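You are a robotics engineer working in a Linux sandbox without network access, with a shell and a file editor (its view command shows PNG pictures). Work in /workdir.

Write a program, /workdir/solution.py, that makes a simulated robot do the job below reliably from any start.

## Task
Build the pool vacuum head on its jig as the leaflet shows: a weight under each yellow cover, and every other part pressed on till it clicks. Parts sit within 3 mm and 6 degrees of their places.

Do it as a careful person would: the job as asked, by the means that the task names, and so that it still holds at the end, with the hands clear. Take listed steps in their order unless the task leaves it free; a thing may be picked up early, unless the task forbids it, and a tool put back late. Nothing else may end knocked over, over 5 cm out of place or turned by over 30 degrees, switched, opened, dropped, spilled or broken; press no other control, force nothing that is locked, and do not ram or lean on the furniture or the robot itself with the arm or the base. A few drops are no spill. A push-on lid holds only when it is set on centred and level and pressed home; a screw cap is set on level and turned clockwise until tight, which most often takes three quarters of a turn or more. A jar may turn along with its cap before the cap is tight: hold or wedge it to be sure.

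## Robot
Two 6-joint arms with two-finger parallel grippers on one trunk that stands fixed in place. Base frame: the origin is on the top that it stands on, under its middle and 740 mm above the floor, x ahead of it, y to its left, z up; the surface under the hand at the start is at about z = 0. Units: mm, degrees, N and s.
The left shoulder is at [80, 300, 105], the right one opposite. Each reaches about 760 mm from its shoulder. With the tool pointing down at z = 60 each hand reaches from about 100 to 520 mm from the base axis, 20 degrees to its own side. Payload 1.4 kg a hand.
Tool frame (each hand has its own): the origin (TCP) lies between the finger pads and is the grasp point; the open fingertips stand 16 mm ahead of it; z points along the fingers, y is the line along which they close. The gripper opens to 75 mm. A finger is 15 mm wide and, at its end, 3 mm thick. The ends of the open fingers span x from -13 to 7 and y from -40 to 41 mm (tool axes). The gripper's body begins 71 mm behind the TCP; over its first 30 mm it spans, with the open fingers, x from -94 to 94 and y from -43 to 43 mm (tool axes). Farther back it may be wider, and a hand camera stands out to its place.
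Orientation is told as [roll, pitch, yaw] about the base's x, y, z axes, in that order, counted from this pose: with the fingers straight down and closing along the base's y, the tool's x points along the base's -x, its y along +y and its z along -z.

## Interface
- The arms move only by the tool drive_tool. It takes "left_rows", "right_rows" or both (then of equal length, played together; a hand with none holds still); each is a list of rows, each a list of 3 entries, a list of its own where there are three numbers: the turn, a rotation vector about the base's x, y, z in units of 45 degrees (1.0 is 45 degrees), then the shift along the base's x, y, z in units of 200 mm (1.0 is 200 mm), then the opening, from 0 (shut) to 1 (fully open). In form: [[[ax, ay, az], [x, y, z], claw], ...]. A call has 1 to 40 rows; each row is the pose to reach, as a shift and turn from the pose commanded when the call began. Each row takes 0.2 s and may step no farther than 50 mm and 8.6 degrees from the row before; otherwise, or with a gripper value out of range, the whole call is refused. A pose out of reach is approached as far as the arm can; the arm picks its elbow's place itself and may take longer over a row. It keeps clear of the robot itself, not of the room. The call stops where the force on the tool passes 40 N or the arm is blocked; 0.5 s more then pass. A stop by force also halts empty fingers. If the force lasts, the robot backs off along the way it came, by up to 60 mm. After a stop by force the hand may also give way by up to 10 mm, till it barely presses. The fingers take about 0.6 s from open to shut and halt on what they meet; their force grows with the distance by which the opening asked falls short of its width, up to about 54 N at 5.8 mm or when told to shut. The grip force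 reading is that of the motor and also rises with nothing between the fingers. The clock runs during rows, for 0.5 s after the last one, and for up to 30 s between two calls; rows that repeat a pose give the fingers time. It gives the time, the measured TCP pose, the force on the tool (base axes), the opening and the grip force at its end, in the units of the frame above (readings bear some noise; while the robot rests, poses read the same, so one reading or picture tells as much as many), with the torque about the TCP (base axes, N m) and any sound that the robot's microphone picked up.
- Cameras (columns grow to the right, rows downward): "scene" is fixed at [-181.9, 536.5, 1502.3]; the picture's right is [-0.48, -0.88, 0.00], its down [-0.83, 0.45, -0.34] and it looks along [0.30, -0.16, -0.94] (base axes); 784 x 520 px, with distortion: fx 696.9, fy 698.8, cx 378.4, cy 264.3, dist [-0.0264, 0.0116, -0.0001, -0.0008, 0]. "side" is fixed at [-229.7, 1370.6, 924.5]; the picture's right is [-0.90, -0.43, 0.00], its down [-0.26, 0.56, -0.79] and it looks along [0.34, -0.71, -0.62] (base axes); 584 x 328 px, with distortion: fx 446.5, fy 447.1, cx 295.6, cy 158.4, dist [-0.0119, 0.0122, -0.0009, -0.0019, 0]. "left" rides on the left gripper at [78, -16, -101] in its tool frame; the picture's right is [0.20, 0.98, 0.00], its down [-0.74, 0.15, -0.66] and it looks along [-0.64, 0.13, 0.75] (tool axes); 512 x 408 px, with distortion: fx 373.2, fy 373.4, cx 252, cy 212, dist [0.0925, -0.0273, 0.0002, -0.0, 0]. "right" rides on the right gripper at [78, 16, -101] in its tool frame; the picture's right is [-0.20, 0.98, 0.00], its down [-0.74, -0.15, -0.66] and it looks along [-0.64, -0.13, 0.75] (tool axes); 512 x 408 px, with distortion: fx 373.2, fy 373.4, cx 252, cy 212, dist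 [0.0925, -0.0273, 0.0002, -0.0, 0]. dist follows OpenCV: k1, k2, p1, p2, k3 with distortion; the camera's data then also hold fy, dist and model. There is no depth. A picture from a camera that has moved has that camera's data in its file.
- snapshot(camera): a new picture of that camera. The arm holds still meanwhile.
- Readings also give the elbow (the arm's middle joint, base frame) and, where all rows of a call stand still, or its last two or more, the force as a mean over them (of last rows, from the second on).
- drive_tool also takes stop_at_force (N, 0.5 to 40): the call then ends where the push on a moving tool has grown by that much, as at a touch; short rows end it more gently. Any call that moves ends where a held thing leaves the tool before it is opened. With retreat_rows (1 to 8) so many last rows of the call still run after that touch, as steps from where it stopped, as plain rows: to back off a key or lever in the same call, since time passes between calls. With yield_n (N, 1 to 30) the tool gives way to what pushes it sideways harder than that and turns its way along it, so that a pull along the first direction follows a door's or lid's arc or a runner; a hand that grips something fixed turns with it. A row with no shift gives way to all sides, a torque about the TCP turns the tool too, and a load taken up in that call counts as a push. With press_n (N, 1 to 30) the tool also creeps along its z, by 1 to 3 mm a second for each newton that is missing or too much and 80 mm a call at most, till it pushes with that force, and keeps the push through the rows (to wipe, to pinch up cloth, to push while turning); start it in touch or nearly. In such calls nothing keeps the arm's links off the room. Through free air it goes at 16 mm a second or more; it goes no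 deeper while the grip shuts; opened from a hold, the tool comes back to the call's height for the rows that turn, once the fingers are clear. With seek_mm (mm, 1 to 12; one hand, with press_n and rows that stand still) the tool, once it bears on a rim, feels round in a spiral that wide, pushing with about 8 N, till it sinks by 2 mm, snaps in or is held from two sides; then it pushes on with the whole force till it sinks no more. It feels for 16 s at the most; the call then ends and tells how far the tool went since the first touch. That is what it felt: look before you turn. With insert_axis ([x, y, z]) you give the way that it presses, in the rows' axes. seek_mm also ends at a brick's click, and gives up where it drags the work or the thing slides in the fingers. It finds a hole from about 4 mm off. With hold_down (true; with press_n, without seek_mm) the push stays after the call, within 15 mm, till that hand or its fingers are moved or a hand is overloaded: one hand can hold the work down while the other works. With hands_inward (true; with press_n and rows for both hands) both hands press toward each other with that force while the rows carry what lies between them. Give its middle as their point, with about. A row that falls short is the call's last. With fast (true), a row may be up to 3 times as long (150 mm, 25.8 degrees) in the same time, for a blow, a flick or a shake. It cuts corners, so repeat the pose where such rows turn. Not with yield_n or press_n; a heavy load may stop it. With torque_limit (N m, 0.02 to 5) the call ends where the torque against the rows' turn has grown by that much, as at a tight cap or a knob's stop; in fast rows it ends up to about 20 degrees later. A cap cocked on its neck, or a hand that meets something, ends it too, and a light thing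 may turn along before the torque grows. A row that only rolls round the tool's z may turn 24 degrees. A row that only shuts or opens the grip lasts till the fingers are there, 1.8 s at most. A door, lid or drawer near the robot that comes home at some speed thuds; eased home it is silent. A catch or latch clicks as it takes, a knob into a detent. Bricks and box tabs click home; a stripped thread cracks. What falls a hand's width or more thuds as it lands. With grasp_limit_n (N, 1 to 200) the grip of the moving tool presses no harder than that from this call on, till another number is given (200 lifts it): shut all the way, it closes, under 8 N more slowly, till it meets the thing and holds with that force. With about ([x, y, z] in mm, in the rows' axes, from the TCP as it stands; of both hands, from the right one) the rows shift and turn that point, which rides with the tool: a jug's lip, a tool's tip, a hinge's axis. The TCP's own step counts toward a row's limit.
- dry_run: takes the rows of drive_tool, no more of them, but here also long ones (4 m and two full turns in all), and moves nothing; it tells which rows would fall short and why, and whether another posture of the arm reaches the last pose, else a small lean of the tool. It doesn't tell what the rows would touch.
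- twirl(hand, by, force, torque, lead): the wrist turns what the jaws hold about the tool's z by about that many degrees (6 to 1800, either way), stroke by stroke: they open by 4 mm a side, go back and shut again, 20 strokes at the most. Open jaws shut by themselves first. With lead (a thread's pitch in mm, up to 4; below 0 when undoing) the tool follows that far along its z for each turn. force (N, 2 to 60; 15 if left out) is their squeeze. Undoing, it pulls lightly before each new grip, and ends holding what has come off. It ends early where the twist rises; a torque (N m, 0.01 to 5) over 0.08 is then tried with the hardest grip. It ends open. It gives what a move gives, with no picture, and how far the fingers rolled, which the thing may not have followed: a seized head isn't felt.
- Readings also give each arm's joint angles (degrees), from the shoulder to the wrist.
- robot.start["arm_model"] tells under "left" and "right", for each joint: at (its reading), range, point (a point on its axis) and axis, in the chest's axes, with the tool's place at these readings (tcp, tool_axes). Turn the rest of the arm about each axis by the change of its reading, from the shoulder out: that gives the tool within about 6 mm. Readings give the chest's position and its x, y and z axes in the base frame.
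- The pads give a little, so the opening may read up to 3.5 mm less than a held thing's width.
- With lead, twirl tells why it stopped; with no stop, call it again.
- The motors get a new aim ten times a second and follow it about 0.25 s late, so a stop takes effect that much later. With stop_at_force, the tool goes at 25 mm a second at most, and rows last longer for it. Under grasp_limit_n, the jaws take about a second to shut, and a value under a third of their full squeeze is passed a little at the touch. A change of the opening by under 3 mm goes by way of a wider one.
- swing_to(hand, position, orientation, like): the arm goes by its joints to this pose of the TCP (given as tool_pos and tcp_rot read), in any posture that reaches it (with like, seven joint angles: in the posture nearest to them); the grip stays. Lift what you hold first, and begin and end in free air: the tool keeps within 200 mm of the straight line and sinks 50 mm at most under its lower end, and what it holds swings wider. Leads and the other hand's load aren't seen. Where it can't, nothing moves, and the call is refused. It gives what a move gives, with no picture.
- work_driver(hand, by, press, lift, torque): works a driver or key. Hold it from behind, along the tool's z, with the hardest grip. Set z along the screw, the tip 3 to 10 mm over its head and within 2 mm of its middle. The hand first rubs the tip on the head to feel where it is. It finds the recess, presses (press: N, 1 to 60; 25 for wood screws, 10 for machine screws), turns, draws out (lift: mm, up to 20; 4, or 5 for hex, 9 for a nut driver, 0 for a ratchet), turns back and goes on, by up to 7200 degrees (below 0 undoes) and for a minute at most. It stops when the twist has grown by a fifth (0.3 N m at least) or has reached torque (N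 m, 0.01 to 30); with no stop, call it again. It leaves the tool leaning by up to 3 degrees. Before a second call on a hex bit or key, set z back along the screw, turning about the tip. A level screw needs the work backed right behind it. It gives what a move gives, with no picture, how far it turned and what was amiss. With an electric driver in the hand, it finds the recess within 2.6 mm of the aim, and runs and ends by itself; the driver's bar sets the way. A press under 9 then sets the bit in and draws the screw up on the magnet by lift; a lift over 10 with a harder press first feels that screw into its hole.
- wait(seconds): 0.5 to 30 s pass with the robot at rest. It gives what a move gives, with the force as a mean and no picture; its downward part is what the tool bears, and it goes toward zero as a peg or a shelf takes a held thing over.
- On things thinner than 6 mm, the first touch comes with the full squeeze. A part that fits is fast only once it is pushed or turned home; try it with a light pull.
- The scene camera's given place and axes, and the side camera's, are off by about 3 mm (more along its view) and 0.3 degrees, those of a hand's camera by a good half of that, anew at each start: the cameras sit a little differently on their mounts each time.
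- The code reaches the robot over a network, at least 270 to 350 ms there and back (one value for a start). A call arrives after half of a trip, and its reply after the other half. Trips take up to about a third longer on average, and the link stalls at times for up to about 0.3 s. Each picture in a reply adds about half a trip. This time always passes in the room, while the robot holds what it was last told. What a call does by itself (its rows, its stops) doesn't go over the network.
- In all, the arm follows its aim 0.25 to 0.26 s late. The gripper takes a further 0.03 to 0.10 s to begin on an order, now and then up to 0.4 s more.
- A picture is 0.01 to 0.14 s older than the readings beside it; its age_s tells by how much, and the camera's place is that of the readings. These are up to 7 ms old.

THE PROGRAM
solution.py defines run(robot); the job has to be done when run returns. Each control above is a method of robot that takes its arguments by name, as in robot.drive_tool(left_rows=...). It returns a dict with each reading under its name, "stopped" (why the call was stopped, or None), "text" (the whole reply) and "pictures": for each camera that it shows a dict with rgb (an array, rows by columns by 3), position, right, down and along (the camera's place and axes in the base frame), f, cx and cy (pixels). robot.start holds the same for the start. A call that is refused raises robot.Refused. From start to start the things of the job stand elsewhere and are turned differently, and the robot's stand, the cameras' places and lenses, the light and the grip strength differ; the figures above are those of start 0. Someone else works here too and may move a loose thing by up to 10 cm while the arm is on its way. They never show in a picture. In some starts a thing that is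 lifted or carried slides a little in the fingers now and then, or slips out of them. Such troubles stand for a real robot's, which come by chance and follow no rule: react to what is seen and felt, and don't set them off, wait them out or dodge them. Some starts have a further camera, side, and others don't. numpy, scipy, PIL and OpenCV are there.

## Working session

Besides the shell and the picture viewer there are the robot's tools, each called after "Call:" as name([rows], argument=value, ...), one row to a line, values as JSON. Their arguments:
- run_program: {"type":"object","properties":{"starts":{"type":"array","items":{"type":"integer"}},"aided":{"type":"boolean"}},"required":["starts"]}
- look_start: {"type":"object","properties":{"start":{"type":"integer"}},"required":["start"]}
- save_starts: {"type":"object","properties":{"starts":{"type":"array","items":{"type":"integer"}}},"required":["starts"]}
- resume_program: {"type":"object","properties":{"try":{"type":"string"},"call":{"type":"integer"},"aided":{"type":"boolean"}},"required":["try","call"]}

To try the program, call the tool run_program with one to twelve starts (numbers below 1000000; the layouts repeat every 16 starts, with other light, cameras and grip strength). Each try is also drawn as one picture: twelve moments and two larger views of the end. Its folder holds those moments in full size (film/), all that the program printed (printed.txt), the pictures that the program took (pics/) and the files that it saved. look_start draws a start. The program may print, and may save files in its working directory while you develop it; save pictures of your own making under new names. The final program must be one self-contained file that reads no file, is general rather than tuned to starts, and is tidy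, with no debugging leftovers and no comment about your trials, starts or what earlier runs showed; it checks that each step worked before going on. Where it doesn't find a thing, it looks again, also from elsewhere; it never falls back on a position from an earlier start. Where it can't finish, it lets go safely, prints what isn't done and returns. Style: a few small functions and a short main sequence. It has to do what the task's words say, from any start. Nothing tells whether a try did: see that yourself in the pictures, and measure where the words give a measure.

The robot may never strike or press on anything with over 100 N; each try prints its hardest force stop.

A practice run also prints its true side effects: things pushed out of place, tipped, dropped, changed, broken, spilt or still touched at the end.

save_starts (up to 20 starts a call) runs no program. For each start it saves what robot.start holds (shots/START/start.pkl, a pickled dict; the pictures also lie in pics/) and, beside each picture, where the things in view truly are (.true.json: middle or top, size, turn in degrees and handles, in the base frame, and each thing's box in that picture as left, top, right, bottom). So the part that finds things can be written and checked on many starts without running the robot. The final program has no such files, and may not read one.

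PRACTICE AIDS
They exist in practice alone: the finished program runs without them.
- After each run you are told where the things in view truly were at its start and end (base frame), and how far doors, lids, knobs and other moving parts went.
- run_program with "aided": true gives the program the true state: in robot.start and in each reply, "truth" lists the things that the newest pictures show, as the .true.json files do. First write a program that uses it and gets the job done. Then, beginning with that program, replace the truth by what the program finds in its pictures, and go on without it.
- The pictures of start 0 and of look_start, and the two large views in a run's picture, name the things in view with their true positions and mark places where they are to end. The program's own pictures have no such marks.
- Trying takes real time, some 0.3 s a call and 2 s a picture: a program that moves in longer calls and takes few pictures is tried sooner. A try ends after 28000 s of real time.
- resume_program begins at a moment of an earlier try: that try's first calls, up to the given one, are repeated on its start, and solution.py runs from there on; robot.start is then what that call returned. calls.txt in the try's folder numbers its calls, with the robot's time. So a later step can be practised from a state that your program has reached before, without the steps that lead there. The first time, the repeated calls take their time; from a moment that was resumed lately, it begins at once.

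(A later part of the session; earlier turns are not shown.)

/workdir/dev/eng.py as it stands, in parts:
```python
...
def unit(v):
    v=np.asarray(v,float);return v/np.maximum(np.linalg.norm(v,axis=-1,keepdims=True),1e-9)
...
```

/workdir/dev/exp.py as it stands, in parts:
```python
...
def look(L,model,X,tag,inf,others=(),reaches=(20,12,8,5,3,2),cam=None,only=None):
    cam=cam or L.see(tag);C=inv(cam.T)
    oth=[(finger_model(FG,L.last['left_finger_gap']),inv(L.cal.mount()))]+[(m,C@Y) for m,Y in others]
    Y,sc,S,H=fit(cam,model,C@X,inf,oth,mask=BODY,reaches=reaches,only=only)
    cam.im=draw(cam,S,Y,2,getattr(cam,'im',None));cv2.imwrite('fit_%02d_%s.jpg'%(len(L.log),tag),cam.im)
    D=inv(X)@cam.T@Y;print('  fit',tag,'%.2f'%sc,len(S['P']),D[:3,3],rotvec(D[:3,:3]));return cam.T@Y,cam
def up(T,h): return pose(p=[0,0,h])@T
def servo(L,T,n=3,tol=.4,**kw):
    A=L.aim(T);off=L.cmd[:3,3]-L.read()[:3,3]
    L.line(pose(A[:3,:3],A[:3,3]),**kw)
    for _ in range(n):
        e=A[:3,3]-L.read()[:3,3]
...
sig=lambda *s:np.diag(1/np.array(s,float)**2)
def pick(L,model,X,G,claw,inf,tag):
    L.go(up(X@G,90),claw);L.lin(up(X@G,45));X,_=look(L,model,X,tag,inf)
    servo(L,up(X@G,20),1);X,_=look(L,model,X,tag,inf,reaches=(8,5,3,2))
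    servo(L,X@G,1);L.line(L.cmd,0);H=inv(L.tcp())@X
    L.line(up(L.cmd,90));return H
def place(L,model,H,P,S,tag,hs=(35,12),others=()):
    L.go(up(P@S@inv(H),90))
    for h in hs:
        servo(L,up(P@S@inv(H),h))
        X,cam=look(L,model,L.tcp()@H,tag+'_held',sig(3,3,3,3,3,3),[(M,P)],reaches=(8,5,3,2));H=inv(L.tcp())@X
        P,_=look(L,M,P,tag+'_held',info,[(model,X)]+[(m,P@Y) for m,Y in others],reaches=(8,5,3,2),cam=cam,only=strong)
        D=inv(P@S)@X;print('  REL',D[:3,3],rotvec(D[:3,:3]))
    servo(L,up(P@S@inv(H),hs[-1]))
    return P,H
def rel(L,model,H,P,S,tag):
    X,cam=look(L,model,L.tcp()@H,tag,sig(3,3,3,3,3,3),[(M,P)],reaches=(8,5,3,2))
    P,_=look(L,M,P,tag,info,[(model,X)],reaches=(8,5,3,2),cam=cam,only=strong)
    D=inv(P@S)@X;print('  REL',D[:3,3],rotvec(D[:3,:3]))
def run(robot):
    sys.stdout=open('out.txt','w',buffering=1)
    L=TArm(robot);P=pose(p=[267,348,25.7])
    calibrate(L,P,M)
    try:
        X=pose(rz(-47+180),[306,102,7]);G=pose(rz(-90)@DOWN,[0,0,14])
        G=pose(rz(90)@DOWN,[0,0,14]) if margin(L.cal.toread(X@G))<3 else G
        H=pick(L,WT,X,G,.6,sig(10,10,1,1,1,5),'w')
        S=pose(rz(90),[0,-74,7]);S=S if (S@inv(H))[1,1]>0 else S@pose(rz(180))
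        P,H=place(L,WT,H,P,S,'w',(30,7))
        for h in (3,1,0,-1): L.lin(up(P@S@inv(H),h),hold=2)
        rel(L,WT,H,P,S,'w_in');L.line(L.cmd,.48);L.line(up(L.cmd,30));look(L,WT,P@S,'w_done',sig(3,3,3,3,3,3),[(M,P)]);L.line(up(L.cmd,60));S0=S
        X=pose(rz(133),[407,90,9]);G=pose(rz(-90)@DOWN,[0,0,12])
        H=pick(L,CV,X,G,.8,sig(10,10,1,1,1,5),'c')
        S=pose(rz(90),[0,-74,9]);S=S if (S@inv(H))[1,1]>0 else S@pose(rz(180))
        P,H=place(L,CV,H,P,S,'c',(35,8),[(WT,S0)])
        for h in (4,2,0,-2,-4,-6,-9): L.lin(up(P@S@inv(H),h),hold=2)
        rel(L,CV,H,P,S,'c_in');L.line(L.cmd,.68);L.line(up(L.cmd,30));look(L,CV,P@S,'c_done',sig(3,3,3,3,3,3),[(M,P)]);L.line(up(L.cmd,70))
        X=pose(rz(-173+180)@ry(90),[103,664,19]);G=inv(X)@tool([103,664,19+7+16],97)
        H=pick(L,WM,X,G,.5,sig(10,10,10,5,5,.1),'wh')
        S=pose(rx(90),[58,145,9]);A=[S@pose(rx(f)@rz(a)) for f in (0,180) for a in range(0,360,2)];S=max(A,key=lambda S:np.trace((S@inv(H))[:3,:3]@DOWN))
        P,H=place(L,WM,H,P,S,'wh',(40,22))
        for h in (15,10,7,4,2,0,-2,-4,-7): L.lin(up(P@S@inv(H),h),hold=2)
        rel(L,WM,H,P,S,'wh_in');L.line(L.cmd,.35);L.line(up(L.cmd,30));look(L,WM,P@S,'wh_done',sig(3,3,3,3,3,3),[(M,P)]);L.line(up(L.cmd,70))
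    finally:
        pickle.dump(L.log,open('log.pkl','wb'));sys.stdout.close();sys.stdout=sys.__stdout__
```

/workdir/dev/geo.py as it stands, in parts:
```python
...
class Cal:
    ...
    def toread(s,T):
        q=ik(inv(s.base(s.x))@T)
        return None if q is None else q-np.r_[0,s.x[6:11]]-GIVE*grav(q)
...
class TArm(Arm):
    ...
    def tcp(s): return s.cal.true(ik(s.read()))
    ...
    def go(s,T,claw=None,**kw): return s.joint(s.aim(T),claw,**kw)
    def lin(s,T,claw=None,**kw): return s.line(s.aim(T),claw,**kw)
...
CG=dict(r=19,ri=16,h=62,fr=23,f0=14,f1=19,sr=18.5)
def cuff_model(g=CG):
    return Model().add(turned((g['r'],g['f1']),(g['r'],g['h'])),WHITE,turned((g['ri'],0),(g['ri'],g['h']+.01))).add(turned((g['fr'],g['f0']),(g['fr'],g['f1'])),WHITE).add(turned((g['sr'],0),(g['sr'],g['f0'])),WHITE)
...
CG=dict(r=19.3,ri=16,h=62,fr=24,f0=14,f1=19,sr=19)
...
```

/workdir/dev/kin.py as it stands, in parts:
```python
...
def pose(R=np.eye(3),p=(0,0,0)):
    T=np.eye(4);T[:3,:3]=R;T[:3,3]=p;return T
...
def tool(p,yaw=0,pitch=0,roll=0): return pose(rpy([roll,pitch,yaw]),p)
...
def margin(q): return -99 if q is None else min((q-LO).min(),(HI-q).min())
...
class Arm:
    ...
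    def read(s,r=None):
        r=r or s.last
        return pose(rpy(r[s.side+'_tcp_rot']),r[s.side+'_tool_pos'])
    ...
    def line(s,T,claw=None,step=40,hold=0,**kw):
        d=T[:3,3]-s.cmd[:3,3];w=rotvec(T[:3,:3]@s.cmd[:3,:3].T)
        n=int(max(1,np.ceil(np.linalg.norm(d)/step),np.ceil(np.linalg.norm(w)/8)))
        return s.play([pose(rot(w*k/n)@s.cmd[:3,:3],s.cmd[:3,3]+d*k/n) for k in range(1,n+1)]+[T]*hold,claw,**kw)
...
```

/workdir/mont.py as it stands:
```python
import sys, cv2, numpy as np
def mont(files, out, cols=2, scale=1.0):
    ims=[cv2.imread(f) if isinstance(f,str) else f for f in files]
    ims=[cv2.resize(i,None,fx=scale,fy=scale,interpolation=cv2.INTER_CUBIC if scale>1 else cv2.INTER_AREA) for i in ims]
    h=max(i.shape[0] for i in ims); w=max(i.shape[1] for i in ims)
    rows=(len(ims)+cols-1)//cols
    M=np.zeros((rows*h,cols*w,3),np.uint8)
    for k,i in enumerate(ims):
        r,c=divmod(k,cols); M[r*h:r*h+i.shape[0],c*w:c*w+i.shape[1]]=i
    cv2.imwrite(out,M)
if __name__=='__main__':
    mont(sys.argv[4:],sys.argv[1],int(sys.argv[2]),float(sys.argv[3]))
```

```bash
cd /workdir/runs/007_start0; cut -c1-230 out.txt | tail -n +14; ls *.jpg
```

```text
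23.5 cmd [305.67 108.71 111.93] read [305.2, 109.9, 112.1] [1.9, 2.1, 45.3] F [-4.6, 2.3, -2.2] gap 44.9  
24.7 cmd [305.58 108.68  66.92] read [305.1, 109.3, 67.6] [1.9, 2.1, 45.4] F [0.0, 0.1, 2.2] gap 44.9  
  fit w 0.68 109 [-3.36  0.09 -0.14] [-0.37 -0.03  0.18]
26.5 cmd [307.72 106.18  41.73] read [307.5, 107.0, 42.3] [2.0, 1.8, 45.7] F [-0.3, 1.5, 2.1] gap 44.9  
27.6 cmd [307.89 105.53  41.28] read [307.3, 106.0, 41.3] [2.0, 1.9, 45.7] F [0.0, 0.4, 1.6] gap 44.9  
  fit w 0.71 116 [-0.12  1.76 -0.1 ] [ 0.21 -0.02 -0.29]
29.2 cmd [306.51 104.95  21.64] read [305.6, 105.5, 21.9] [2.0, 1.9, 45.6] F [-2.8, 2.1, 0.4] gap 44.9  
30.3 cmd [307.24 104.5   21.44] read [305.8, 105.7, 21.5] [2.2, 1.9, 45.6] F [-2.1, 1.8, 0.7] gap 44.9  
32.1 cmd [307.24 104.5   21.44] read [306.7, 105.5, 21.8] [2.2, 1.9, 45.6] F [-2.5, 2.3, -1.3] gap 27.3  
33.5 cmd [307.24 104.5  111.44] read [306.1, 105.0, 110.3] [2.3, 2.0, 45.5] F [0.9, -0.3, -5.2] gap 27.3  
35.6 cmd [265.3  275.48 137.94] read [266.3, 275.6, 136.9] [-0.6, 2.3, 2.8] F [3.6, -0.8, 0.0] gap 27.3  
36.8 cmd [265.13 275.6   77.93] read [265.2, 276.6, 78.0] [-0.6, 2.3, 2.9] F [0.4, -0.5, 0.2] gap 27.3  
37.9 cmd [265.08 274.79  77.88] read [264.8, 275.7, 78.1] [-0.6, 2.4, 2.7] F [-0.5, -0.1, -2.2] gap 27.3  
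  fit w_held 0.67 87 [ 0.44 -0.86 -0.11] [-0.03 -0.65  0.16]
  fit w_held 0.69 1497 [-0.12 -0.79 -0.56] [-0.24 -0.19 -0.28]
  REL [ 1.24 -1.39 30.39] [-0.16 -1.21  0.5 ]
40.0 cmd [263.65 274.6   54.81] read [263.8, 274.5, 54.5] [-1.5, 2.3, 2.2] F [0.3, 0.3, 0.6] gap 27.3  
  fit w_held 0.62 86 [-0.06  0.42  0.55] [ 0.37 -0.06  0.07]
  fit w_held 0.60 1346 [0.16 0.53 0.08] [ 0.13 -0.04  0.16]
  REL [-0.63  0.36  7.41] [ 0.12 -0.27 -0.09]
42.2 cmd [264.36 275.13  54.08] read [264.2, 275.2, 53.8] [-1.6, 1.9, 2.3] F [2.8, -0.9, -1.4] gap 27.3  
43.7 cmd [264.34 275.14  50.07] read [264.8, 275.3, 50.3] [-1.6, 1.8, 2.3] F [-0.6, -0.8, -1.6] gap 27.3  
45.2 cmd [264.33 275.15  48.07] read [264.0, 275.3, 48.5] [-1.6, 1.8, 2.3] F [0.9, -0.2, 1.2] gap 27.3  
46.6 cmd [264.33 275.15  47.07] read [264.5, 275.8, 47.1] [-1.6, 1.8, 2.3] F [0.0, -1.0, 0.3] gap 27.3  
48.1 cmd [264.32 275.15  46.07] read [264.4, 275.5, 46.6] [-1.6, 1.8, 2.2] F [0.9, -0.3, 2.1] gap 27.3  
  fit w_in 0.74 85 [-0.38  0.66  0.88] [ 0.63  0.48 -0.18]
  fit w_in 0.62 1282 [-0.1   0.07 -0.35] [-0.04 -0.02 -0.06]
  REL [-0.06  0.16  0.78] [ 0.28  0.23 -0.22]
50.5 cmd [264.32 275.15  46.07] read [264.0, 275.8, 46.0] [-1.7, 2.0, 2.3] F [-4.2, 0.3, -0.5] gap 36.4  
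51.5 cmd [264.32 275.15  76.07] read [263.8, 275.3, 74.9] [-1.8, 2.1, 2.2] F [-1.0, 0.3, -2.5] gap 36.4  
  fit w_done 0.82 109 [-0.41  0.83  0.79] [ 1.19  0.21 -0.26]
53.5 cmd [264.32 275.15 136.07] read [264.3, 275.4, 136.1] [-1.8, 2.0, 2.3] F [-1.9, 0.7, -2.3] gap 36.4  
55.5 cmd [406.61  96.59 112.8 ] read [406.2, 96.0, 112.6] [1.6, 2.1, 45.3] F [-7.7, 3.7, -3.0] gap 60.4  
56.8 cmd [406.69  96.52  67.82] read [405.4, 96.1, 68.7] [1.6, 2.2, 45.4] F [3.8, -1.5, 0.6] gap 60.4  
  fit c 0.91 144 [-3.64  0.73 -0.02] [ 0.19  0.01 -0.  ]
58.5 cmd [408.72  93.41  42.86] read [407.5, 93.3, 44.0] [1.6, 2.2, 45.3] F [0.6, -0.1, 1.4] gap 60.4  
59.6 cmd [409.69  93.49  41.96] read [408.1, 94.0, 42.7] [1.8, 2.3, 45.4] F [-2.9, 1.3, -0.2] gap 60.4  
  fit c 0.84 147 [ 0.15  0.52 -0.05] [-0.12 -0.2  -0.1 ]
61.3 cmd [408.24  93.12  22.82] read [407.6, 93.5, 25.1] [1.6, 2.2, 45.4] F [1.1, 0.0, 1.4] gap 60.4  
62.4 cmd [408.76  92.81  20.99] read [408.0, 92.9, 21.8] [1.7, 2.2, 45.3] F [-4.0, 3.2, -1.2] gap 60.4  
64.1 cmd [408.76  92.81  20.99] read [408.1, 92.9, 21.6] [1.7, 2.2, 45.3] F [3.3, -0.3, 2.2] gap 41.9  
65.6 cmd [408.76  92.81 110.99] read [408.7, 92.6, 110.1] [1.7, 2.3, 45.2] F [-4.7, 2.9, -2.6] gap 41.9  
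67.7 cmd [264.35 274.92 136.24] read [264.6, 275.6, 135.3] [-1.2, 2.1, 2.5] F [3.5, -0.8, 2.1] gap 41.9  
68.9 cmd [264.19 275.02  81.24] read [264.4, 274.9, 82.2] [-1.2, 2.1, 2.4] F [0.3, -0.3, 2.0] gap 41.9  
70.0 cmd [264.03 275.12  80.46] read [264.3, 275.3, 81.4] [-1.2, 2.1, 2.5] F [-0.6, -0.9, 1.6] gap 41.9  
  fit c_held 0.80 138 [-0.1   0.22 -0.99] [-0.89 -0.74  0.09]
  fit c_held 0.69 1334 [ 0.17  0.03 -0.18] [-0.08 -0.    0.06]
  REL [ 0.05 -0.02 34.33] [-1.25 -0.96  0.31]
72.1 cmd [264.75 275.28  55.37] read [264.2, 275.8, 56.2] [-1.8, 3.1, 2.3] F [0.3, -1.1, 1.2] gap 41.9  
73.2 cmd [265.18 274.86  54.71] read [264.9, 275.7, 54.9] [-1.8, 3.2, 2.3] F [-2.8, 0.4, -0.8] gap 41.9  
74.2 cmd [265.06 274.52  55.09] read [264.9, 275.7, 54.9] [-1.8, 3.2, 2.3] F [-1.5, 0.6, -0.2] gap 41.9  
75.3 cmd [264.93 274.18  55.47] read [264.4, 275.5, 54.9] [-1.8, 3.2, 2.2] F [1.8, 0.2, 0.2] gap 41.9  
  fit c_held 0.90 138 [-0.01 -0.01 -0.18] [ 0.15  0.26 -0.03]
  fit c_held 0.59 1202 [-0.16 -0.13  0.04] [ 0.06 -0.03 -0.11]
  REL [ 0.39 -0.23  7.43] [ 0.01 -0.03  0.08]
77.5 cmd [264.37 275.13  55.45] read [264.4, 276.0, 54.8] [-1.8, 3.2, 2.3] F [1.6, 0.1, -0.4] gap 41.9  
78.5 cmd [264.35 274.43  55.97] read [264.0, 275.8, 55.8] [-1.8, 3.2, 2.3] F [1.9, 0.9, -0.7] gap 41.9  
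79.6 cmd [264.65 273.89  55.7 ] read [264.4, 274.8, 55.6] [-1.8, 3.1, 2.1] F [2.0, -0.1, -0.1] gap 41.9  
81.0 cmd [264.36 275.14  51.45] read [264.0, 275.4, 51.3] [-1.8, 3.1, 2.2] F [0.7, 0.0, 1.6] gap 41.9  
82.5 cmd [264.35 275.14  49.45] read [264.8, 275.3, 49.4] [-1.8, 3.0, 2.2] F [-1.7, -0.1, 1.3] gap 41.9  
83.9 cmd [264.34 275.14  47.45] read [264.5, 275.4, 48.0] [-1.8, 3.1, 2.3] F [-0.3, -0.3, 1.9] gap 41.9  
85.4 cmd [264.33 275.15  45.44] read [264.8, 275.1, 46.6] [-1.7, 3.0, 2.2] F [2.2, -0.4, 6.1] gap 41.9  {'heard': 'snap'}
86.8 cmd [264.32 275.15  43.44] read [264.9, 276.0, 46.4] [-1.7, 2.9, 2.3] F [4.8, -1.4, 11.3] gap 41.9  
88.3 cmd [264.31 275.16  41.44] read [264.7, 275.7, 46.1] [-1.6, 2.9, 2.3] F [4.6, -1.0, 18.4] gap 41.9  
89.8 cmd [264.3  275.16  38.44] read [262.9, 275.7, 44.6] [-1.6, 3.2, 2.3] F [4.3, -1.9, 23.5] gap 41.9  
  fit c_in 0.87 115 [-0.06  0.5   0.64] [0.48 0.12 0.01]
  fit c_in 0.62 1112 [-2.3   0.57 -2.33] [-0.03  0.48  0.11]
  REL [-0.02 -0.32  0.1 ] [ 0.   -0.12  0.08]
92.0 cmd [264.3  275.16  38.44] read [263.1, 276.8, 41.2] [-1.3, 3.0, 2.3] F [3.3, -0.8, 10.7] gap 52.2  
93.1 cmd [264.3  275.16  68.44] read [264.0, 276.2, 67.6] [-1.2, 3.3, 2.2] F [0.1, -0.2, -2.2] gap 51.5  
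  fit c_done 1.00 146 [-0.28 -0.24 -0.25] [-0.44 -0.64  0.09]
95.0 cmd [264.3  275.16 138.44] read [264.2, 275.7, 137.6] [-1.4, 3.2, 2.2] F [-3.3, 2.0, -2.8] gap 51.5  
fit_07_w.jpg
fit_08_w.jpg
fit_09_w_held.jpg
fit_10_w_held.jpg
fit_11_w_in.jpg
fit_12_w_done.jpg
fit_13_c.jpg
fit_14_c.jpg
fit_15_c_held.jpg
fit_16_c_held.jpg
fit_17_c_in.jpg
fit_18_c_done.jpg
```

```bash
cd /workdir; python3 mont.py v/a.png 2 0.7 runs/007_start0/fit_08_w.jpg runs/007_start0/fit_10_w_held.jpg runs/007_start0/fit_14_c.jpg runs/007_start0/fit_17_c_in.jpg
python3 - <<'E'
import re
s=open('/workdir/dev/exp.py').read()
i=s.index("        X=pose(rz(-47+180)");j=s.index("        X=pose(rz(-173+180)")
s=s[:i]+s[j:]
s=s.replace("def up(T,h): return pose(p=[0,0,h])@T","""def up(T,h): return pose(p=[0,0,h])@T
def high(L,T,z=135):
    T=T.copy();T[2,3]=max(z,T[2,3]);a=np.cross(unit(np.r_[T[:2,3]-[60,300],0]),[0,0,1])
    while margin(L.cal.toread(T))<3: T[:3,:3]=rot(a*3)@T[:3,:3]
    return T""")
s=s.replace("L.go(up(X@G,90),claw);L.lin(up(X@G,45))","L.go(high(L,up(X@G,50)),claw);L.go(high(L,up(X@G,45),0))").replace("L.line(up(L.cmd,90));return H","L.line(up(L.cmd,10));L.go(high(L,up(L.tcp(),40)));return H").replace("L.go(up(P@S@inv(H),90))","L.go(high(L,up(P@S@inv(H),50)))")
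s=s.replace("""L.line(up(L.cmd,70))
    finally""","""L.go(high(L,L.tcp()))
        CM=cuff_model(CG);X=pose(p=[431,450,0]);G=tool([0,0,62-14+0],0,0)
        L.go(high(L,tool([400,450,140])),1);X,_=look(L,CM,X,'cuff0',sig(10,10,1,1,1,.1))
        H=pick(L,CM,X,G,.8,sig(10,10,1,1,1,.1),'cuff')
        S=pose(p=[-14,0,3])
        P,H=place(L,CM,H,P,S,'cuff',(35,20))
        for h in (15,10,7,4,2,0,-2,-4,-7): L.lin(up(P@S@inv(H),h),hold=2)
        rel(L,CM,H,P,S,'cuff_in');L.line(L.cmd,.8);L.line(up(L.cmd,35));look(L,CM,P@S,'cuff_done',sig(3,3,3,3,3,3),[(M,P)]);L.go(high(L,L.tcp(),160))
    finally""")
open('/workdir/dev/exp.py','w').write(s)
E
```

```text
(no output)
```

View /workdir/v/a.png

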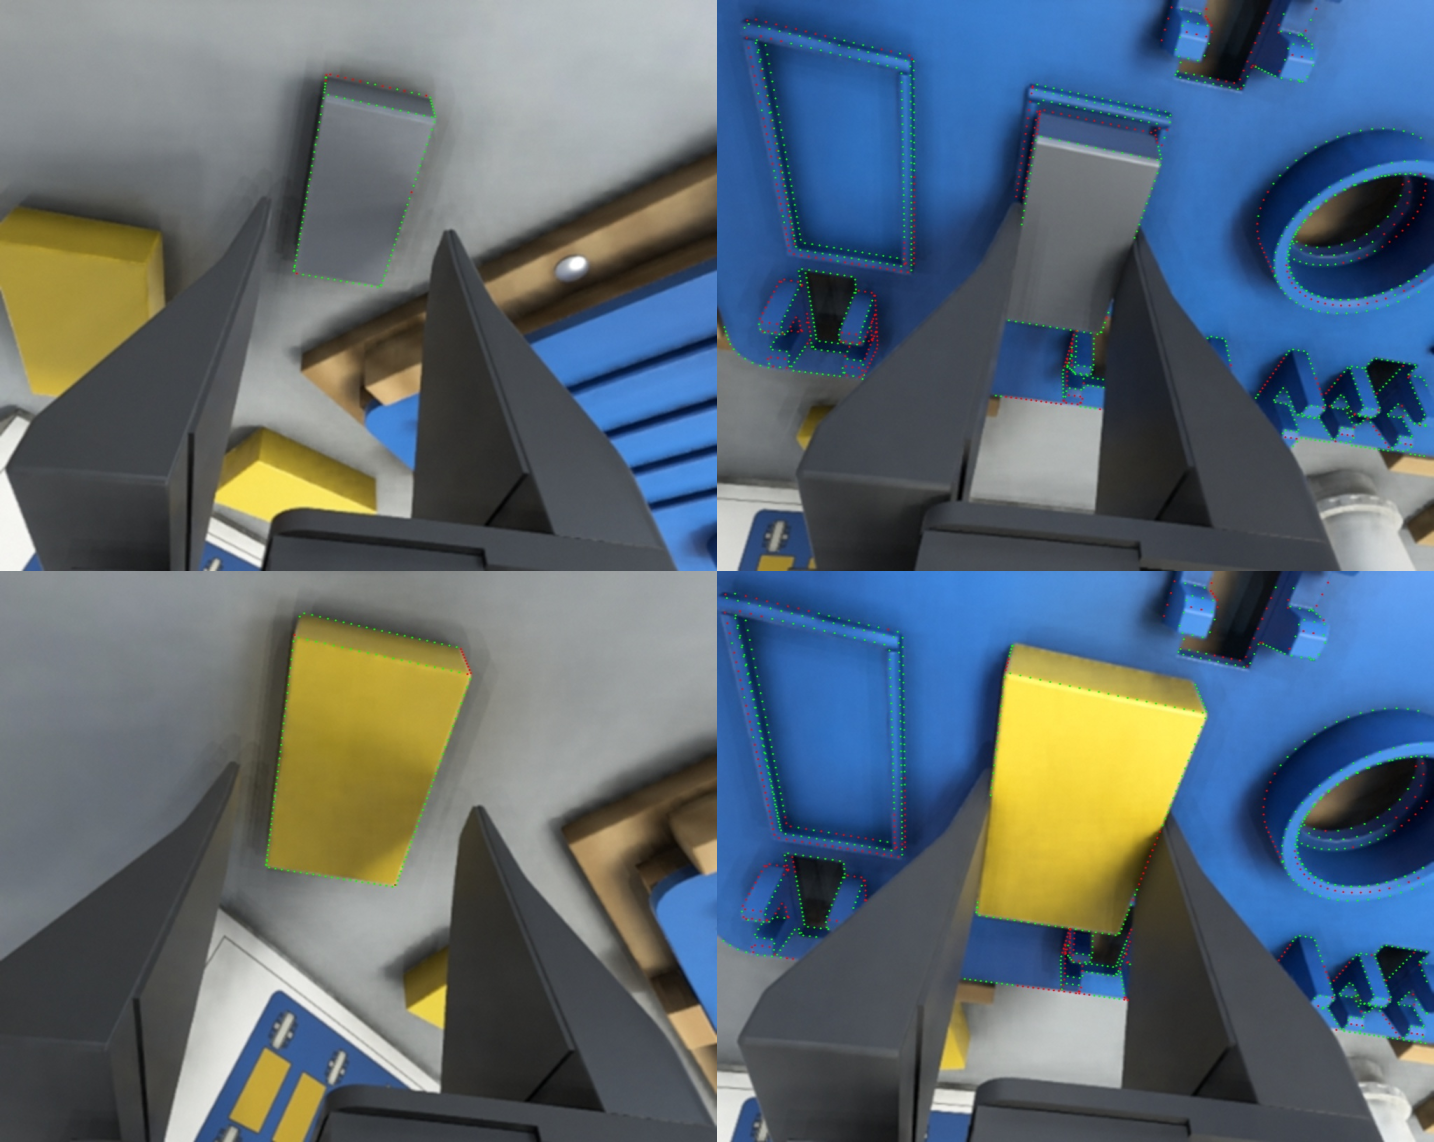

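Call:
run_program(starts=[0])

```text
start 0: the program ran to its end; ended at 110 s after 83 calls; force stops 0; side effects: none; picture: runs/008_start0/film.png
truly, at the start (base frame, mm): steel weight middle [122.0, -33.0, 7.0], turned 170.0 degrees; steel weight middle [115.0, 117.0, 7.0], turned 19.0 degrees; steel weight middle [427.0, 374.0, 7.0], turned 18.0 degrees; steel weight middle [306.0, 102.0, 7.0], turned -47.0 degrees; vacuum wheel middle [539.0, 642.0, 18.0], turned -67.0 degrees; vacuum wheel middle [241.0, 810.0, 18.0], turned -53.0 degrees; vacuum wheel middle [103.0, 664.0, 18.0], turned -173.0 degrees; vacuum wheel middle [265.0, 674.0, 27.0], turned -44.0 degrees; vacuum wheel middle [383.0, 773.0, 14.0], turned 55.0 degrees; vacuum wheel middle [282.0, 795.0, 14.0], turned -85.0 degrees; vacuum wheel middle [254.0, 577.0, 18.0], turned -129.0 degrees; vacuum wheel middle [169.0, 713.0, 18.0], turned -120.0 degrees; weight cover middle [423.0, 219.0, 9.0], turned 14.0 degrees; weight cover middle [369.0, -34.0, 9.0], turned 77.0 degrees; weight cover middle [407.0, 90.0, 9.0], turned 133.0 degrees; weight cover middle [510.0, -51.0, 9.0], turned -112.0 degrees
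truly, at the end (base frame, mm): steel weight middle [122.0, -33.0, 7.0], turned 170.0 degrees; steel weight middle [115.0, 117.0, 7.0], turned 19.0 degrees; steel weight middle [427.0, 374.0, 7.0], turned 18.0 degrees; steel weight middle [306.0, 102.0, 7.0], turned -47.0 degrees; vacuum wheel middle [539.0, 642.0, 18.0], turned -67.0 degrees; vacuum wheel middle [241.0, 810.0, 18.0], turned -53.0 degrees; vacuum wheel middle [323.0, 495.0, 34.0], turned 90.0 degrees; vacuum wheel middle [265.0, 674.0, 27.0], turned -44.0 degrees; vacuum wheel middle [383.0, 773.0, 14.0], turned 55.0 degrees; vacuum wheel middle [282.0, 795.0, 14.0], turned -85.0 degrees; vacuum wheel middle [254.0, 577.0, 18.0], turned -129.0 degrees; vacuum wheel middle [169.0, 713.0, 18.0], turned -120.0 degrees; weight cover middle [423.0, 219.0, 9.0], turned 14.0 degrees; weight cover middle [369.0, -34.0, 9.0], turned 77.0 degrees; weight cover middle [407.0, 90.0, 9.0], turned 133.0 degrees; weight cover middle [510.0, -51.0, 9.0], turned -112.0 degrees
```

```bash
cd /workdir/runs/008_start0; cut -c1-200 out.txt | tail -n +14; ls *.jpg
```

```text
24.7 cmd [112.36 658.82 138.46] read [112.2, 658.4, 137.6] [-2.4, -3.8, 99.4] F [-1.2, -7.8, -3.9] gap 37.9  
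26.0 cmd [112.1  659.04  91.67] read [111.6, 658.7, 91.6] [-0.8, 1.9, 99.4] F [-0.3, 2.8, 2.2] gap 37.9  
  fit wh 0.58 120 [-2.96 -1.73  2.04] [ 0.91 -4.84 -0.  ]
27.7 cmd [112.65 657.76  69.78] read [112.3, 657.6, 68.9] [-5.4, 1.9, 98.4] F [0.1, 3.0, 1.4] gap 37.9  
28.8 cmd [112.93 657.89  70.49] read [112.4, 658.5, 69.8] [-5.4, 1.8, 98.4] F [0.2, -3.7, -1.3] gap 37.9  
  fit wh 0.64 101 [ 4.69  2.39 -1.  ] [ 0.2  -0.95 -0.  ]
30.4 cmd [111.37 660.32  45.1 ] read [111.3, 660.5, 45.1] [-6.4, 2.0, 98.0] F [0.4, 4.9, 1.3] gap 37.9  
31.7 cmd [111.37 660.32  45.1 ] read [111.3, 660.2, 44.9] [-6.4, 2.0, 98.1] F [0.5, -0.1, -0.4] gap 13.0  
32.7 cmd [111.37 660.32  55.1 ] read [111.4, 660.3, 53.9] [-6.4, 2.1, 98.1] F [0.7, -0.5, -2.3] gap 13.0  
34.0 cmd [111.85 659.66 139.35] read [110.9, 658.7, 137.8] [-7.0, -0.8, 98.2] F [-0.2, -3.6, -2.0] gap 13.0  
37.3 cmd [324.96 489.33 136.37] read [326.0, 489.3, 135.0] [-2.0, 1.0, 2.4] F [4.7, 2.3, 0.2] gap 13.0  
38.4 cmd [324.98 489.56  98.96] read [325.6, 488.9, 98.7] [-2.1, 1.1, 2.3] F [2.6, 2.9, 1.5] gap 13.0  
39.4 cmd [324.49 490.09  99.16] read [325.4, 489.2, 98.5] [-2.1, 1.1, 2.4] F [0.7, 0.2, -0.1] gap 13.0  
40.5 cmd [324.16 490.37  99.52] read [325.2, 489.3, 98.8] [-2.1, 1.1, 2.4] F [-1.2, -0.1, -0.3] gap 13.0  
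  fit wh_held 0.60 93 [-0.59 -0.21 -0.5 ] [ 0.18 -0.55 -0.1 ]
  fit wh_held 0.75 474 [ 0.16  1.15 -1.23] [ 0.3  -0.    0.32]
  REL [-40.92   0.78   0.88] [ 0.32 -0.91 -0.  ]
42.4 cmd [324.54 490.3   79.73] read [325.3, 490.3, 79.9] [-1.3, 1.1, 2.6] F [-3.5, -1.5, 0.4] gap 13.0  
43.4 cmd [323.93 490.3   79.6 ] read [324.6, 490.2, 79.8] [-1.4, 1.2, 2.7] F [1.7, 1.0, 0.6] gap 13.0  
  fit wh_held 0.63 92 [-1.03 -0.48  0.02] [-0.02  0.06 -0.01]
  fit wh_held 0.75 439 [-0.22 -0.58  0.42] [-0.18  0.   -0.22]
  REL [-23.09  -0.66  -0.74] [-0.23  0.02 -0.12]
45.3 cmd [325.32 489.65  78.71] read [324.7, 489.5, 78.9] [-1.5, 1.2, 2.7] F [-2.4, -0.8, -1.1] gap 13.0  
46.4 cmd [325.82 489.77  78.55] read [324.7, 489.5, 78.9] [-1.5, 1.2, 2.6] F [-2.1, -0.8, -0.9] gap 13.0  
47.4 cmd [326.32 489.89  78.39] read [325.4, 489.7, 77.9] [-1.5, 1.3, 2.6] F [-1.8, -1.5, -0.6] gap 13.0  
48.5 cmd [326.26 489.85  79.04] read [325.5, 489.7, 78.0] [-1.5, 1.3, 2.6] F [-1.3, -0.8, -0.9] gap 13.0  
50.0 cmd [325.32 489.69  71.7 ] read [324.8, 489.3, 71.6] [-1.4, 1.2, 2.6] F [-0.3, -0.2, 0.4] gap 13.0  
51.4 cmd [325.32 489.72  66.7 ] read [324.5, 489.6, 67.3] [-1.4, 1.1, 2.7] F [-0.2, 0.2, 1.3] gap 13.0  
52.9 cmd [325.32 489.73  63.7 ] read [324.4, 489.4, 64.0] [-1.4, 1.1, 2.7] F [-0.5, 0.5, 1.0] gap 13.0  
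54.3 cmd [325.32 489.75  60.7 ] read [325.3, 489.3, 62.0] [-1.3, 1.0, 2.7] F [1.5, 1.6, 3.5] gap 12.9  
55.8 cmd [325.32 489.76  58.7 ] read [326.5, 490.1, 59.8] [-1.2, 0.8, 2.6] F [0.2, 0.3, 1.6] gap 12.9  
57.2 cmd [325.32 489.77  56.7 ] read [326.4, 490.4, 57.3] [-1.2, 0.7, 2.7] F [2.3, 2.1, 4.6] gap 12.9  
58.6 cmd [325.31 489.78  54.7 ] read [326.3, 490.6, 56.9] [-1.1, 0.6, 2.7] F [2.9, 1.9, 8.3] gap 12.9  
60.1 cmd [325.31 489.79  52.7 ] read [326.6, 490.6, 56.6] [-1.1, 0.6, 2.7] F [3.0, 2.0, 11.5] gap 12.9  
61.6 cmd [325.31 489.81  49.7 ] read [326.3, 490.6, 56.0] [-1.1, 0.6, 2.7] F [3.5, 2.4, 16.5] gap 12.9  
  fit wh_in 0.56 82 [-0.61 -0.47  0.1 ] [ 0.36 -0.25 -0.06]
  fit wh_in 0.78 371 [-0.49 -0.09 -1.65] [-0.05 -0.27 -0.07]
  REL [-1.52  1.14 -1.06] [0.07 0.14 0.13]
63.7 cmd [325.31 489.81  49.7 ] read [326.9, 494.7, 56.0] [-0.1, 0.2, 2.1] F [2.2, 2.6, 17.0] gap 25.6  
64.8 cmd [325.31 489.81  79.7 ] read [323.5, 491.1, 78.3] [-1.1, 1.2, 2.3] F [-1.8, -1.7, -2.0] gap 25.6  
  fit wh_done 0.54 98 [0.38 0.99 0.47] [ 1.17 -1.08  0.12]
66.8 cmd [323.6  490.86 136.2 ] read [322.8, 490.7, 135.8] [-1.0, 1.3, 2.4] F [-3.4, -2.6, -3.8] gap 25.6  
68.3 cmd [398.99 448.19 140.57] read [399.0, 447.0, 140.6] [0.4, -3.8, 2.0] F [-8.2, -3.1, -2.9] gap 75.0  
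  fit cuff0 0.61 192 [-1.73  3.65  0.82] [-0.45  1.79  0.  ]
70.0 cmd [429.84 452.74 135.02] read [429.6, 451.8, 135.4] [2.0, -7.5, 1.9] F [-1.6, -0.3, -1.2] gap 59.9  
71.3 cmd [429.36 452.71  95.77] read [428.9, 452.5, 96.9] [-1.1, 0.4, 2.3] F [1.0, 0.0, 1.5] gap 59.9  
  fit cuff 0.63 170 [-0.06  0.43  1.01] [-0.01  0.27 -0.  ]
73.2 cmd [429.49 453.22  72.51] read [429.5, 452.6, 72.5] [-2.3, 3.8, 2.3] F [-10.1, -3.5, -2.7] gap 59.9  
74.5 cmd [429.48 453.72  72.52] read [430.2, 452.8, 72.7] [-2.2, 3.7, 2.3] F [-4.0, -1.2, -0.8] gap 59.9  
  fit cuff 0.63 169 [-0.56 -0.24  1.27] [ 0.14  0.13 -0.  ]
76.2 cmd [429.13 452.99  53.8 ] read [429.4, 452.9, 53.6] [-2.2, 3.7, 2.3] F [5.5, 1.6, 1.5] gap 59.9  
77.9 cmd [429.13 452.99  53.8 ] read [429.7, 453.3, 53.5] [-2.2, 3.8, 2.4] F [-1.0, -0.8, 0.6] gap 37.2  
79.0 cmd [429.13 452.99  63.8 ] read [429.3, 453.1, 62.0] [-2.3, 3.9, 2.4] F [-4.9, -1.5, -2.6] gap 37.2  
80.3 cmd [429.92 453.07 135.08] read [430.0, 452.2, 133.0] [1.8, -7.4, 2.1] F [-3.2, -1.4, -3.1] gap 37.2  
82.1 cmd [252.3  347.09 135.88] read [253.7, 346.8, 135.7] [-1.7, 2.0, 2.3] F [3.4, 2.3, 1.2] gap 37.2  
83.2 cmd [252.25 347.16 111.51] read [253.6, 346.6, 112.0] [-1.7, 2.1, 2.4] F [0.8, 0.3, 1.5] gap 37.2  
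84.2 cmd [251.17 347.61 111.12] read [251.9, 346.6, 111.5] [-1.7, 2.2, 2.5] F [3.6, 1.5, 0.9] gap 37.2  
85.3 cmd [251.45 348.06 111.13] read [252.0, 347.4, 111.2] [-1.7, 2.2, 2.4] F [-1.0, -0.4, -0.9] gap 37.2  
86.3 cmd [251.64 347.87 111.38] read [251.9, 347.5, 111.2] [-1.7, 2.2, 2.4] F [1.1, -0.1, 0.3] gap 37.2  
  fit cuff_held 0.78 166 [-0.53  0.26  2.69] [-0.03 -0.47  0.15]
  fit cuff_held 0.66 1702 [-0.01 -0.63  0.26] [ 0.02 -0.23 -0.15]
  REL [-0.57  1.33 37.16] [-0.08 -0.21  0.18]
88.6 cmd [252.85 346.38  94.04] read [253.2, 346.2, 94.0] [-1.7, 2.1, 2.4] F [-2.1, -0.6, -0.4] gap 37.2  
  fit cuff_held 0.86 165 [-0.14  0.02  0.32] [ 0.06 -0.06 -0.07]
  fit cuff_held 0.65 1581 [ 0.11 -0.65  0.04] [-0.01 -0.14 -0.1 ]
  REL [ 0.62  0.51 20.29] [-0.02 -0.24  0.21]
90.9 cmd [253.03 345.8   93.73] read [253.1, 346.1, 93.8] [-1.7, 2.1, 2.4] F [-0.3, 0.1, -0.7] gap 37.2  
92.4 cmd [253.02 345.82  88.73] read [251.6, 345.3, 89.2] [-1.8, 2.5, 2.4] F [0.0, 0.3, 0.7] gap 37.2  
93.8 cmd [253.   345.83  83.72] read [251.7, 345.4, 83.9] [-1.8, 2.4, 2.4] F [0.0, 0.1, 0.2] gap 37.2  
95.3 cmd [252.99 345.84  80.72] read [251.3, 345.7, 81.4] [-1.8, 2.5, 2.5] F [-1.2, -0.1, 1.4] gap 37.2  
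96.7 cmd [252.98 345.85  77.72] read [251.1, 345.8, 78.8] [-1.7, 2.4, 2.6] F [0.4, 1.3, 0.7] gap 37.2  {'heard': 'snap'}
98.2 cmd [252.98 345.85  75.72] read [251.9, 345.3, 78.3] [-1.7, 2.6, 2.5] F [1.3, 0.5, 9.8] gap 37.2  
99.6 cmd [252.97 345.86  73.72] read [251.8, 345.3, 77.9] [-1.7, 2.6, 2.5] F [5.2, 1.7, 18.0] gap 37.2  
101.1 cmd [252.96 345.86  71.71] read [251.3, 345.4, 77.5] [-1.7, 2.6, 2.5] F [5.4, 2.3, 20.8] gap 37.2  
102.6 cmd [252.96 345.87  69.71] read [249.9, 345.0, 76.3] [-1.8, 2.8, 2.5] F [5.4, 1.3, 25.7] gap 36.7  
104.0 cmd [252.95 345.88  66.71] read [249.5, 345.0, 74.3] [-1.7, 3.0, 2.4] F [4.1, 0.5, 28.5] gap 36.7  
  fit cuff_in 0.79 174 [-1.34 -0.48  0.22] [-0.63  1.89 -0.17]
  fit cuff_in 0.27 1503 [-2.61 -2.06 -0.28] [-1.6  -3.43 -1.63]
  REL [-2.25  0.15  2.  ] [0.88 5.94 1.74]
106.4 cmd [252.95 345.88  66.71] read [251.9, 345.0, 67.5] [-1.6, 2.5, 2.2] F [0.3, -0.3, 1.6] gap 59.9  
107.5 cmd [252.95 345.88 101.71] read [252.6, 345.4, 100.9] [-1.6, 2.4, 2.1] F [0.8, 0.7, -1.5] gap 59.9  
  fit cuff_done 0.87 170 [-2.34 -0.46  4.99] [-0.49  1.91 -0.17]
109.4 cmd [253.01 345.33 160.28] read [252.9, 345.4, 159.5] [-1.1, -0.3, 2.2] F [1.7, -0.4, -1.0] gap 59.9  
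fit_07_wh.jpg
fit_08_wh.jpg
fit_09_wh_held.jpg
fit_10_wh_held.jpg
fit_11_wh_in.jpg
fit_12_wh_done.jpg
fit_13_cuff0.jpg
fit_14_cuff.jpg
fit_15_cuff.jpg
fit_16_cuff_held.jpg
fit_17_cuff_held.jpg
fit_18_cuff_in.jpg
fit_19_cuff_done.jpg
```

```bash
cd /workdir; d=runs/008_start0; python3 mont.py v/a.png 2 0.7 $d/fit_08_wh.jpg $d/fit_11_wh_in.jpg $d/fit_12_wh_done.jpg $d/fit_13_cuff0.jpg $d/fit_17_cuff_held.jpg $d/fit_19_cuff_done.jpg; cat $d/calls.txt | sed -n 38,46p | cut -c1-300
```

```text
38 54.3 s drive_tool
39 55.8 s drive_tool
40 57.2 s drive_tool
41 58.6 s drive_tool
42 60.1 s drive_tool
43 61.6 s drive_tool
44 61.9 s snapshot
45 63.7 s drive_tool
46 64.8 s drive_tool
```

View /workdir/v/a.png

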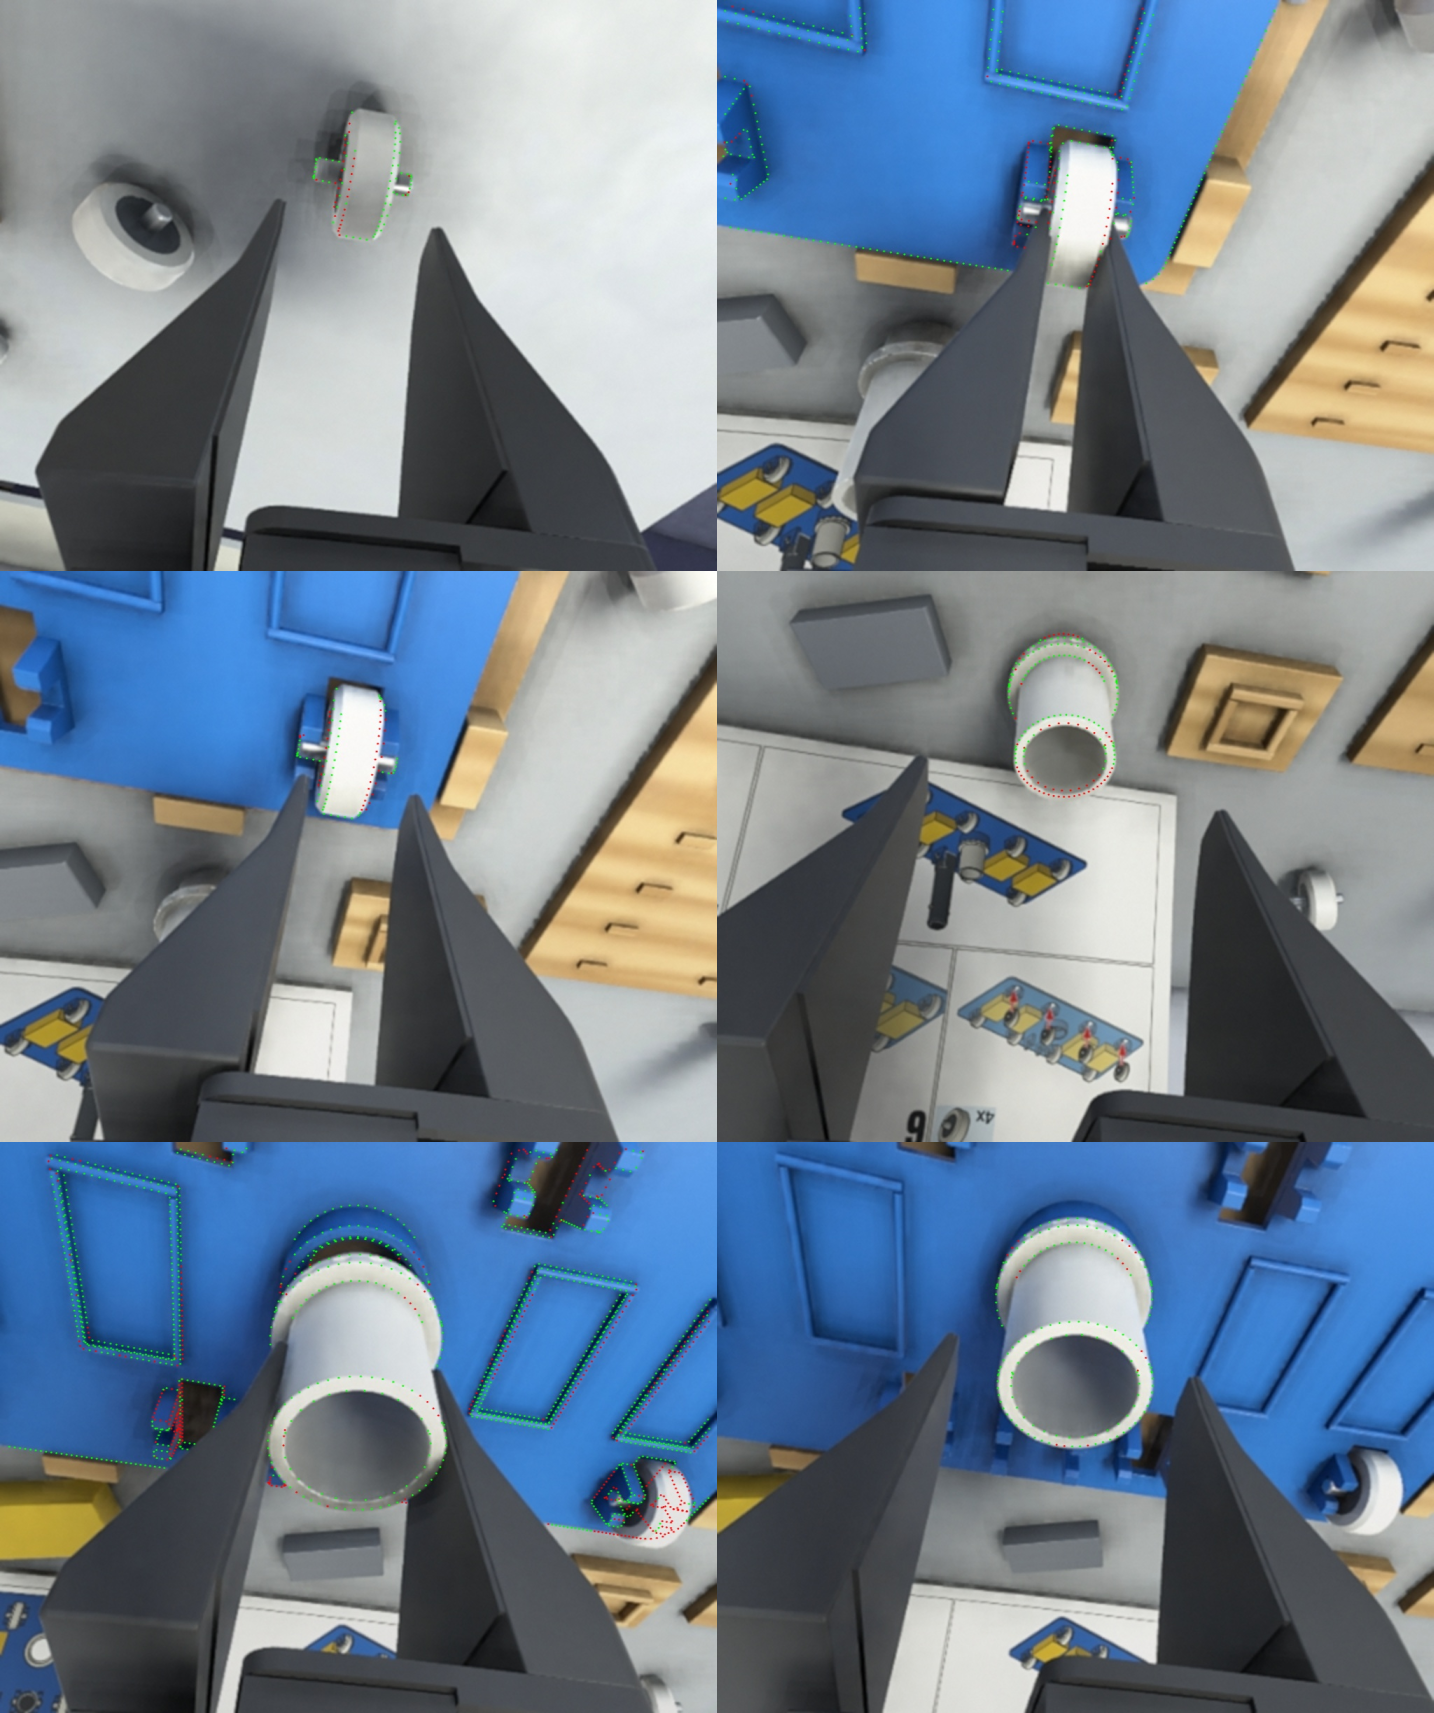

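```bash
cd /workdir; cp dev/exp.py dev/exp1.py; cat > dev/exp.py <<'E'
from exp1 import *
def run(robot):
    L=TArm(robot)
    L.line(pose(p=[1.5,-1,0])@L.cmd,0,hold=3)
    for k in range(12):
        r=L.line(pose(p=[0,0,-8 if k==0 else -1.5])@L.cmd,hold=1)
        if r['left_ft_force'][2]>28: break
    L.line(up(L.cmd,20))
E
```

```text
(no output)
```

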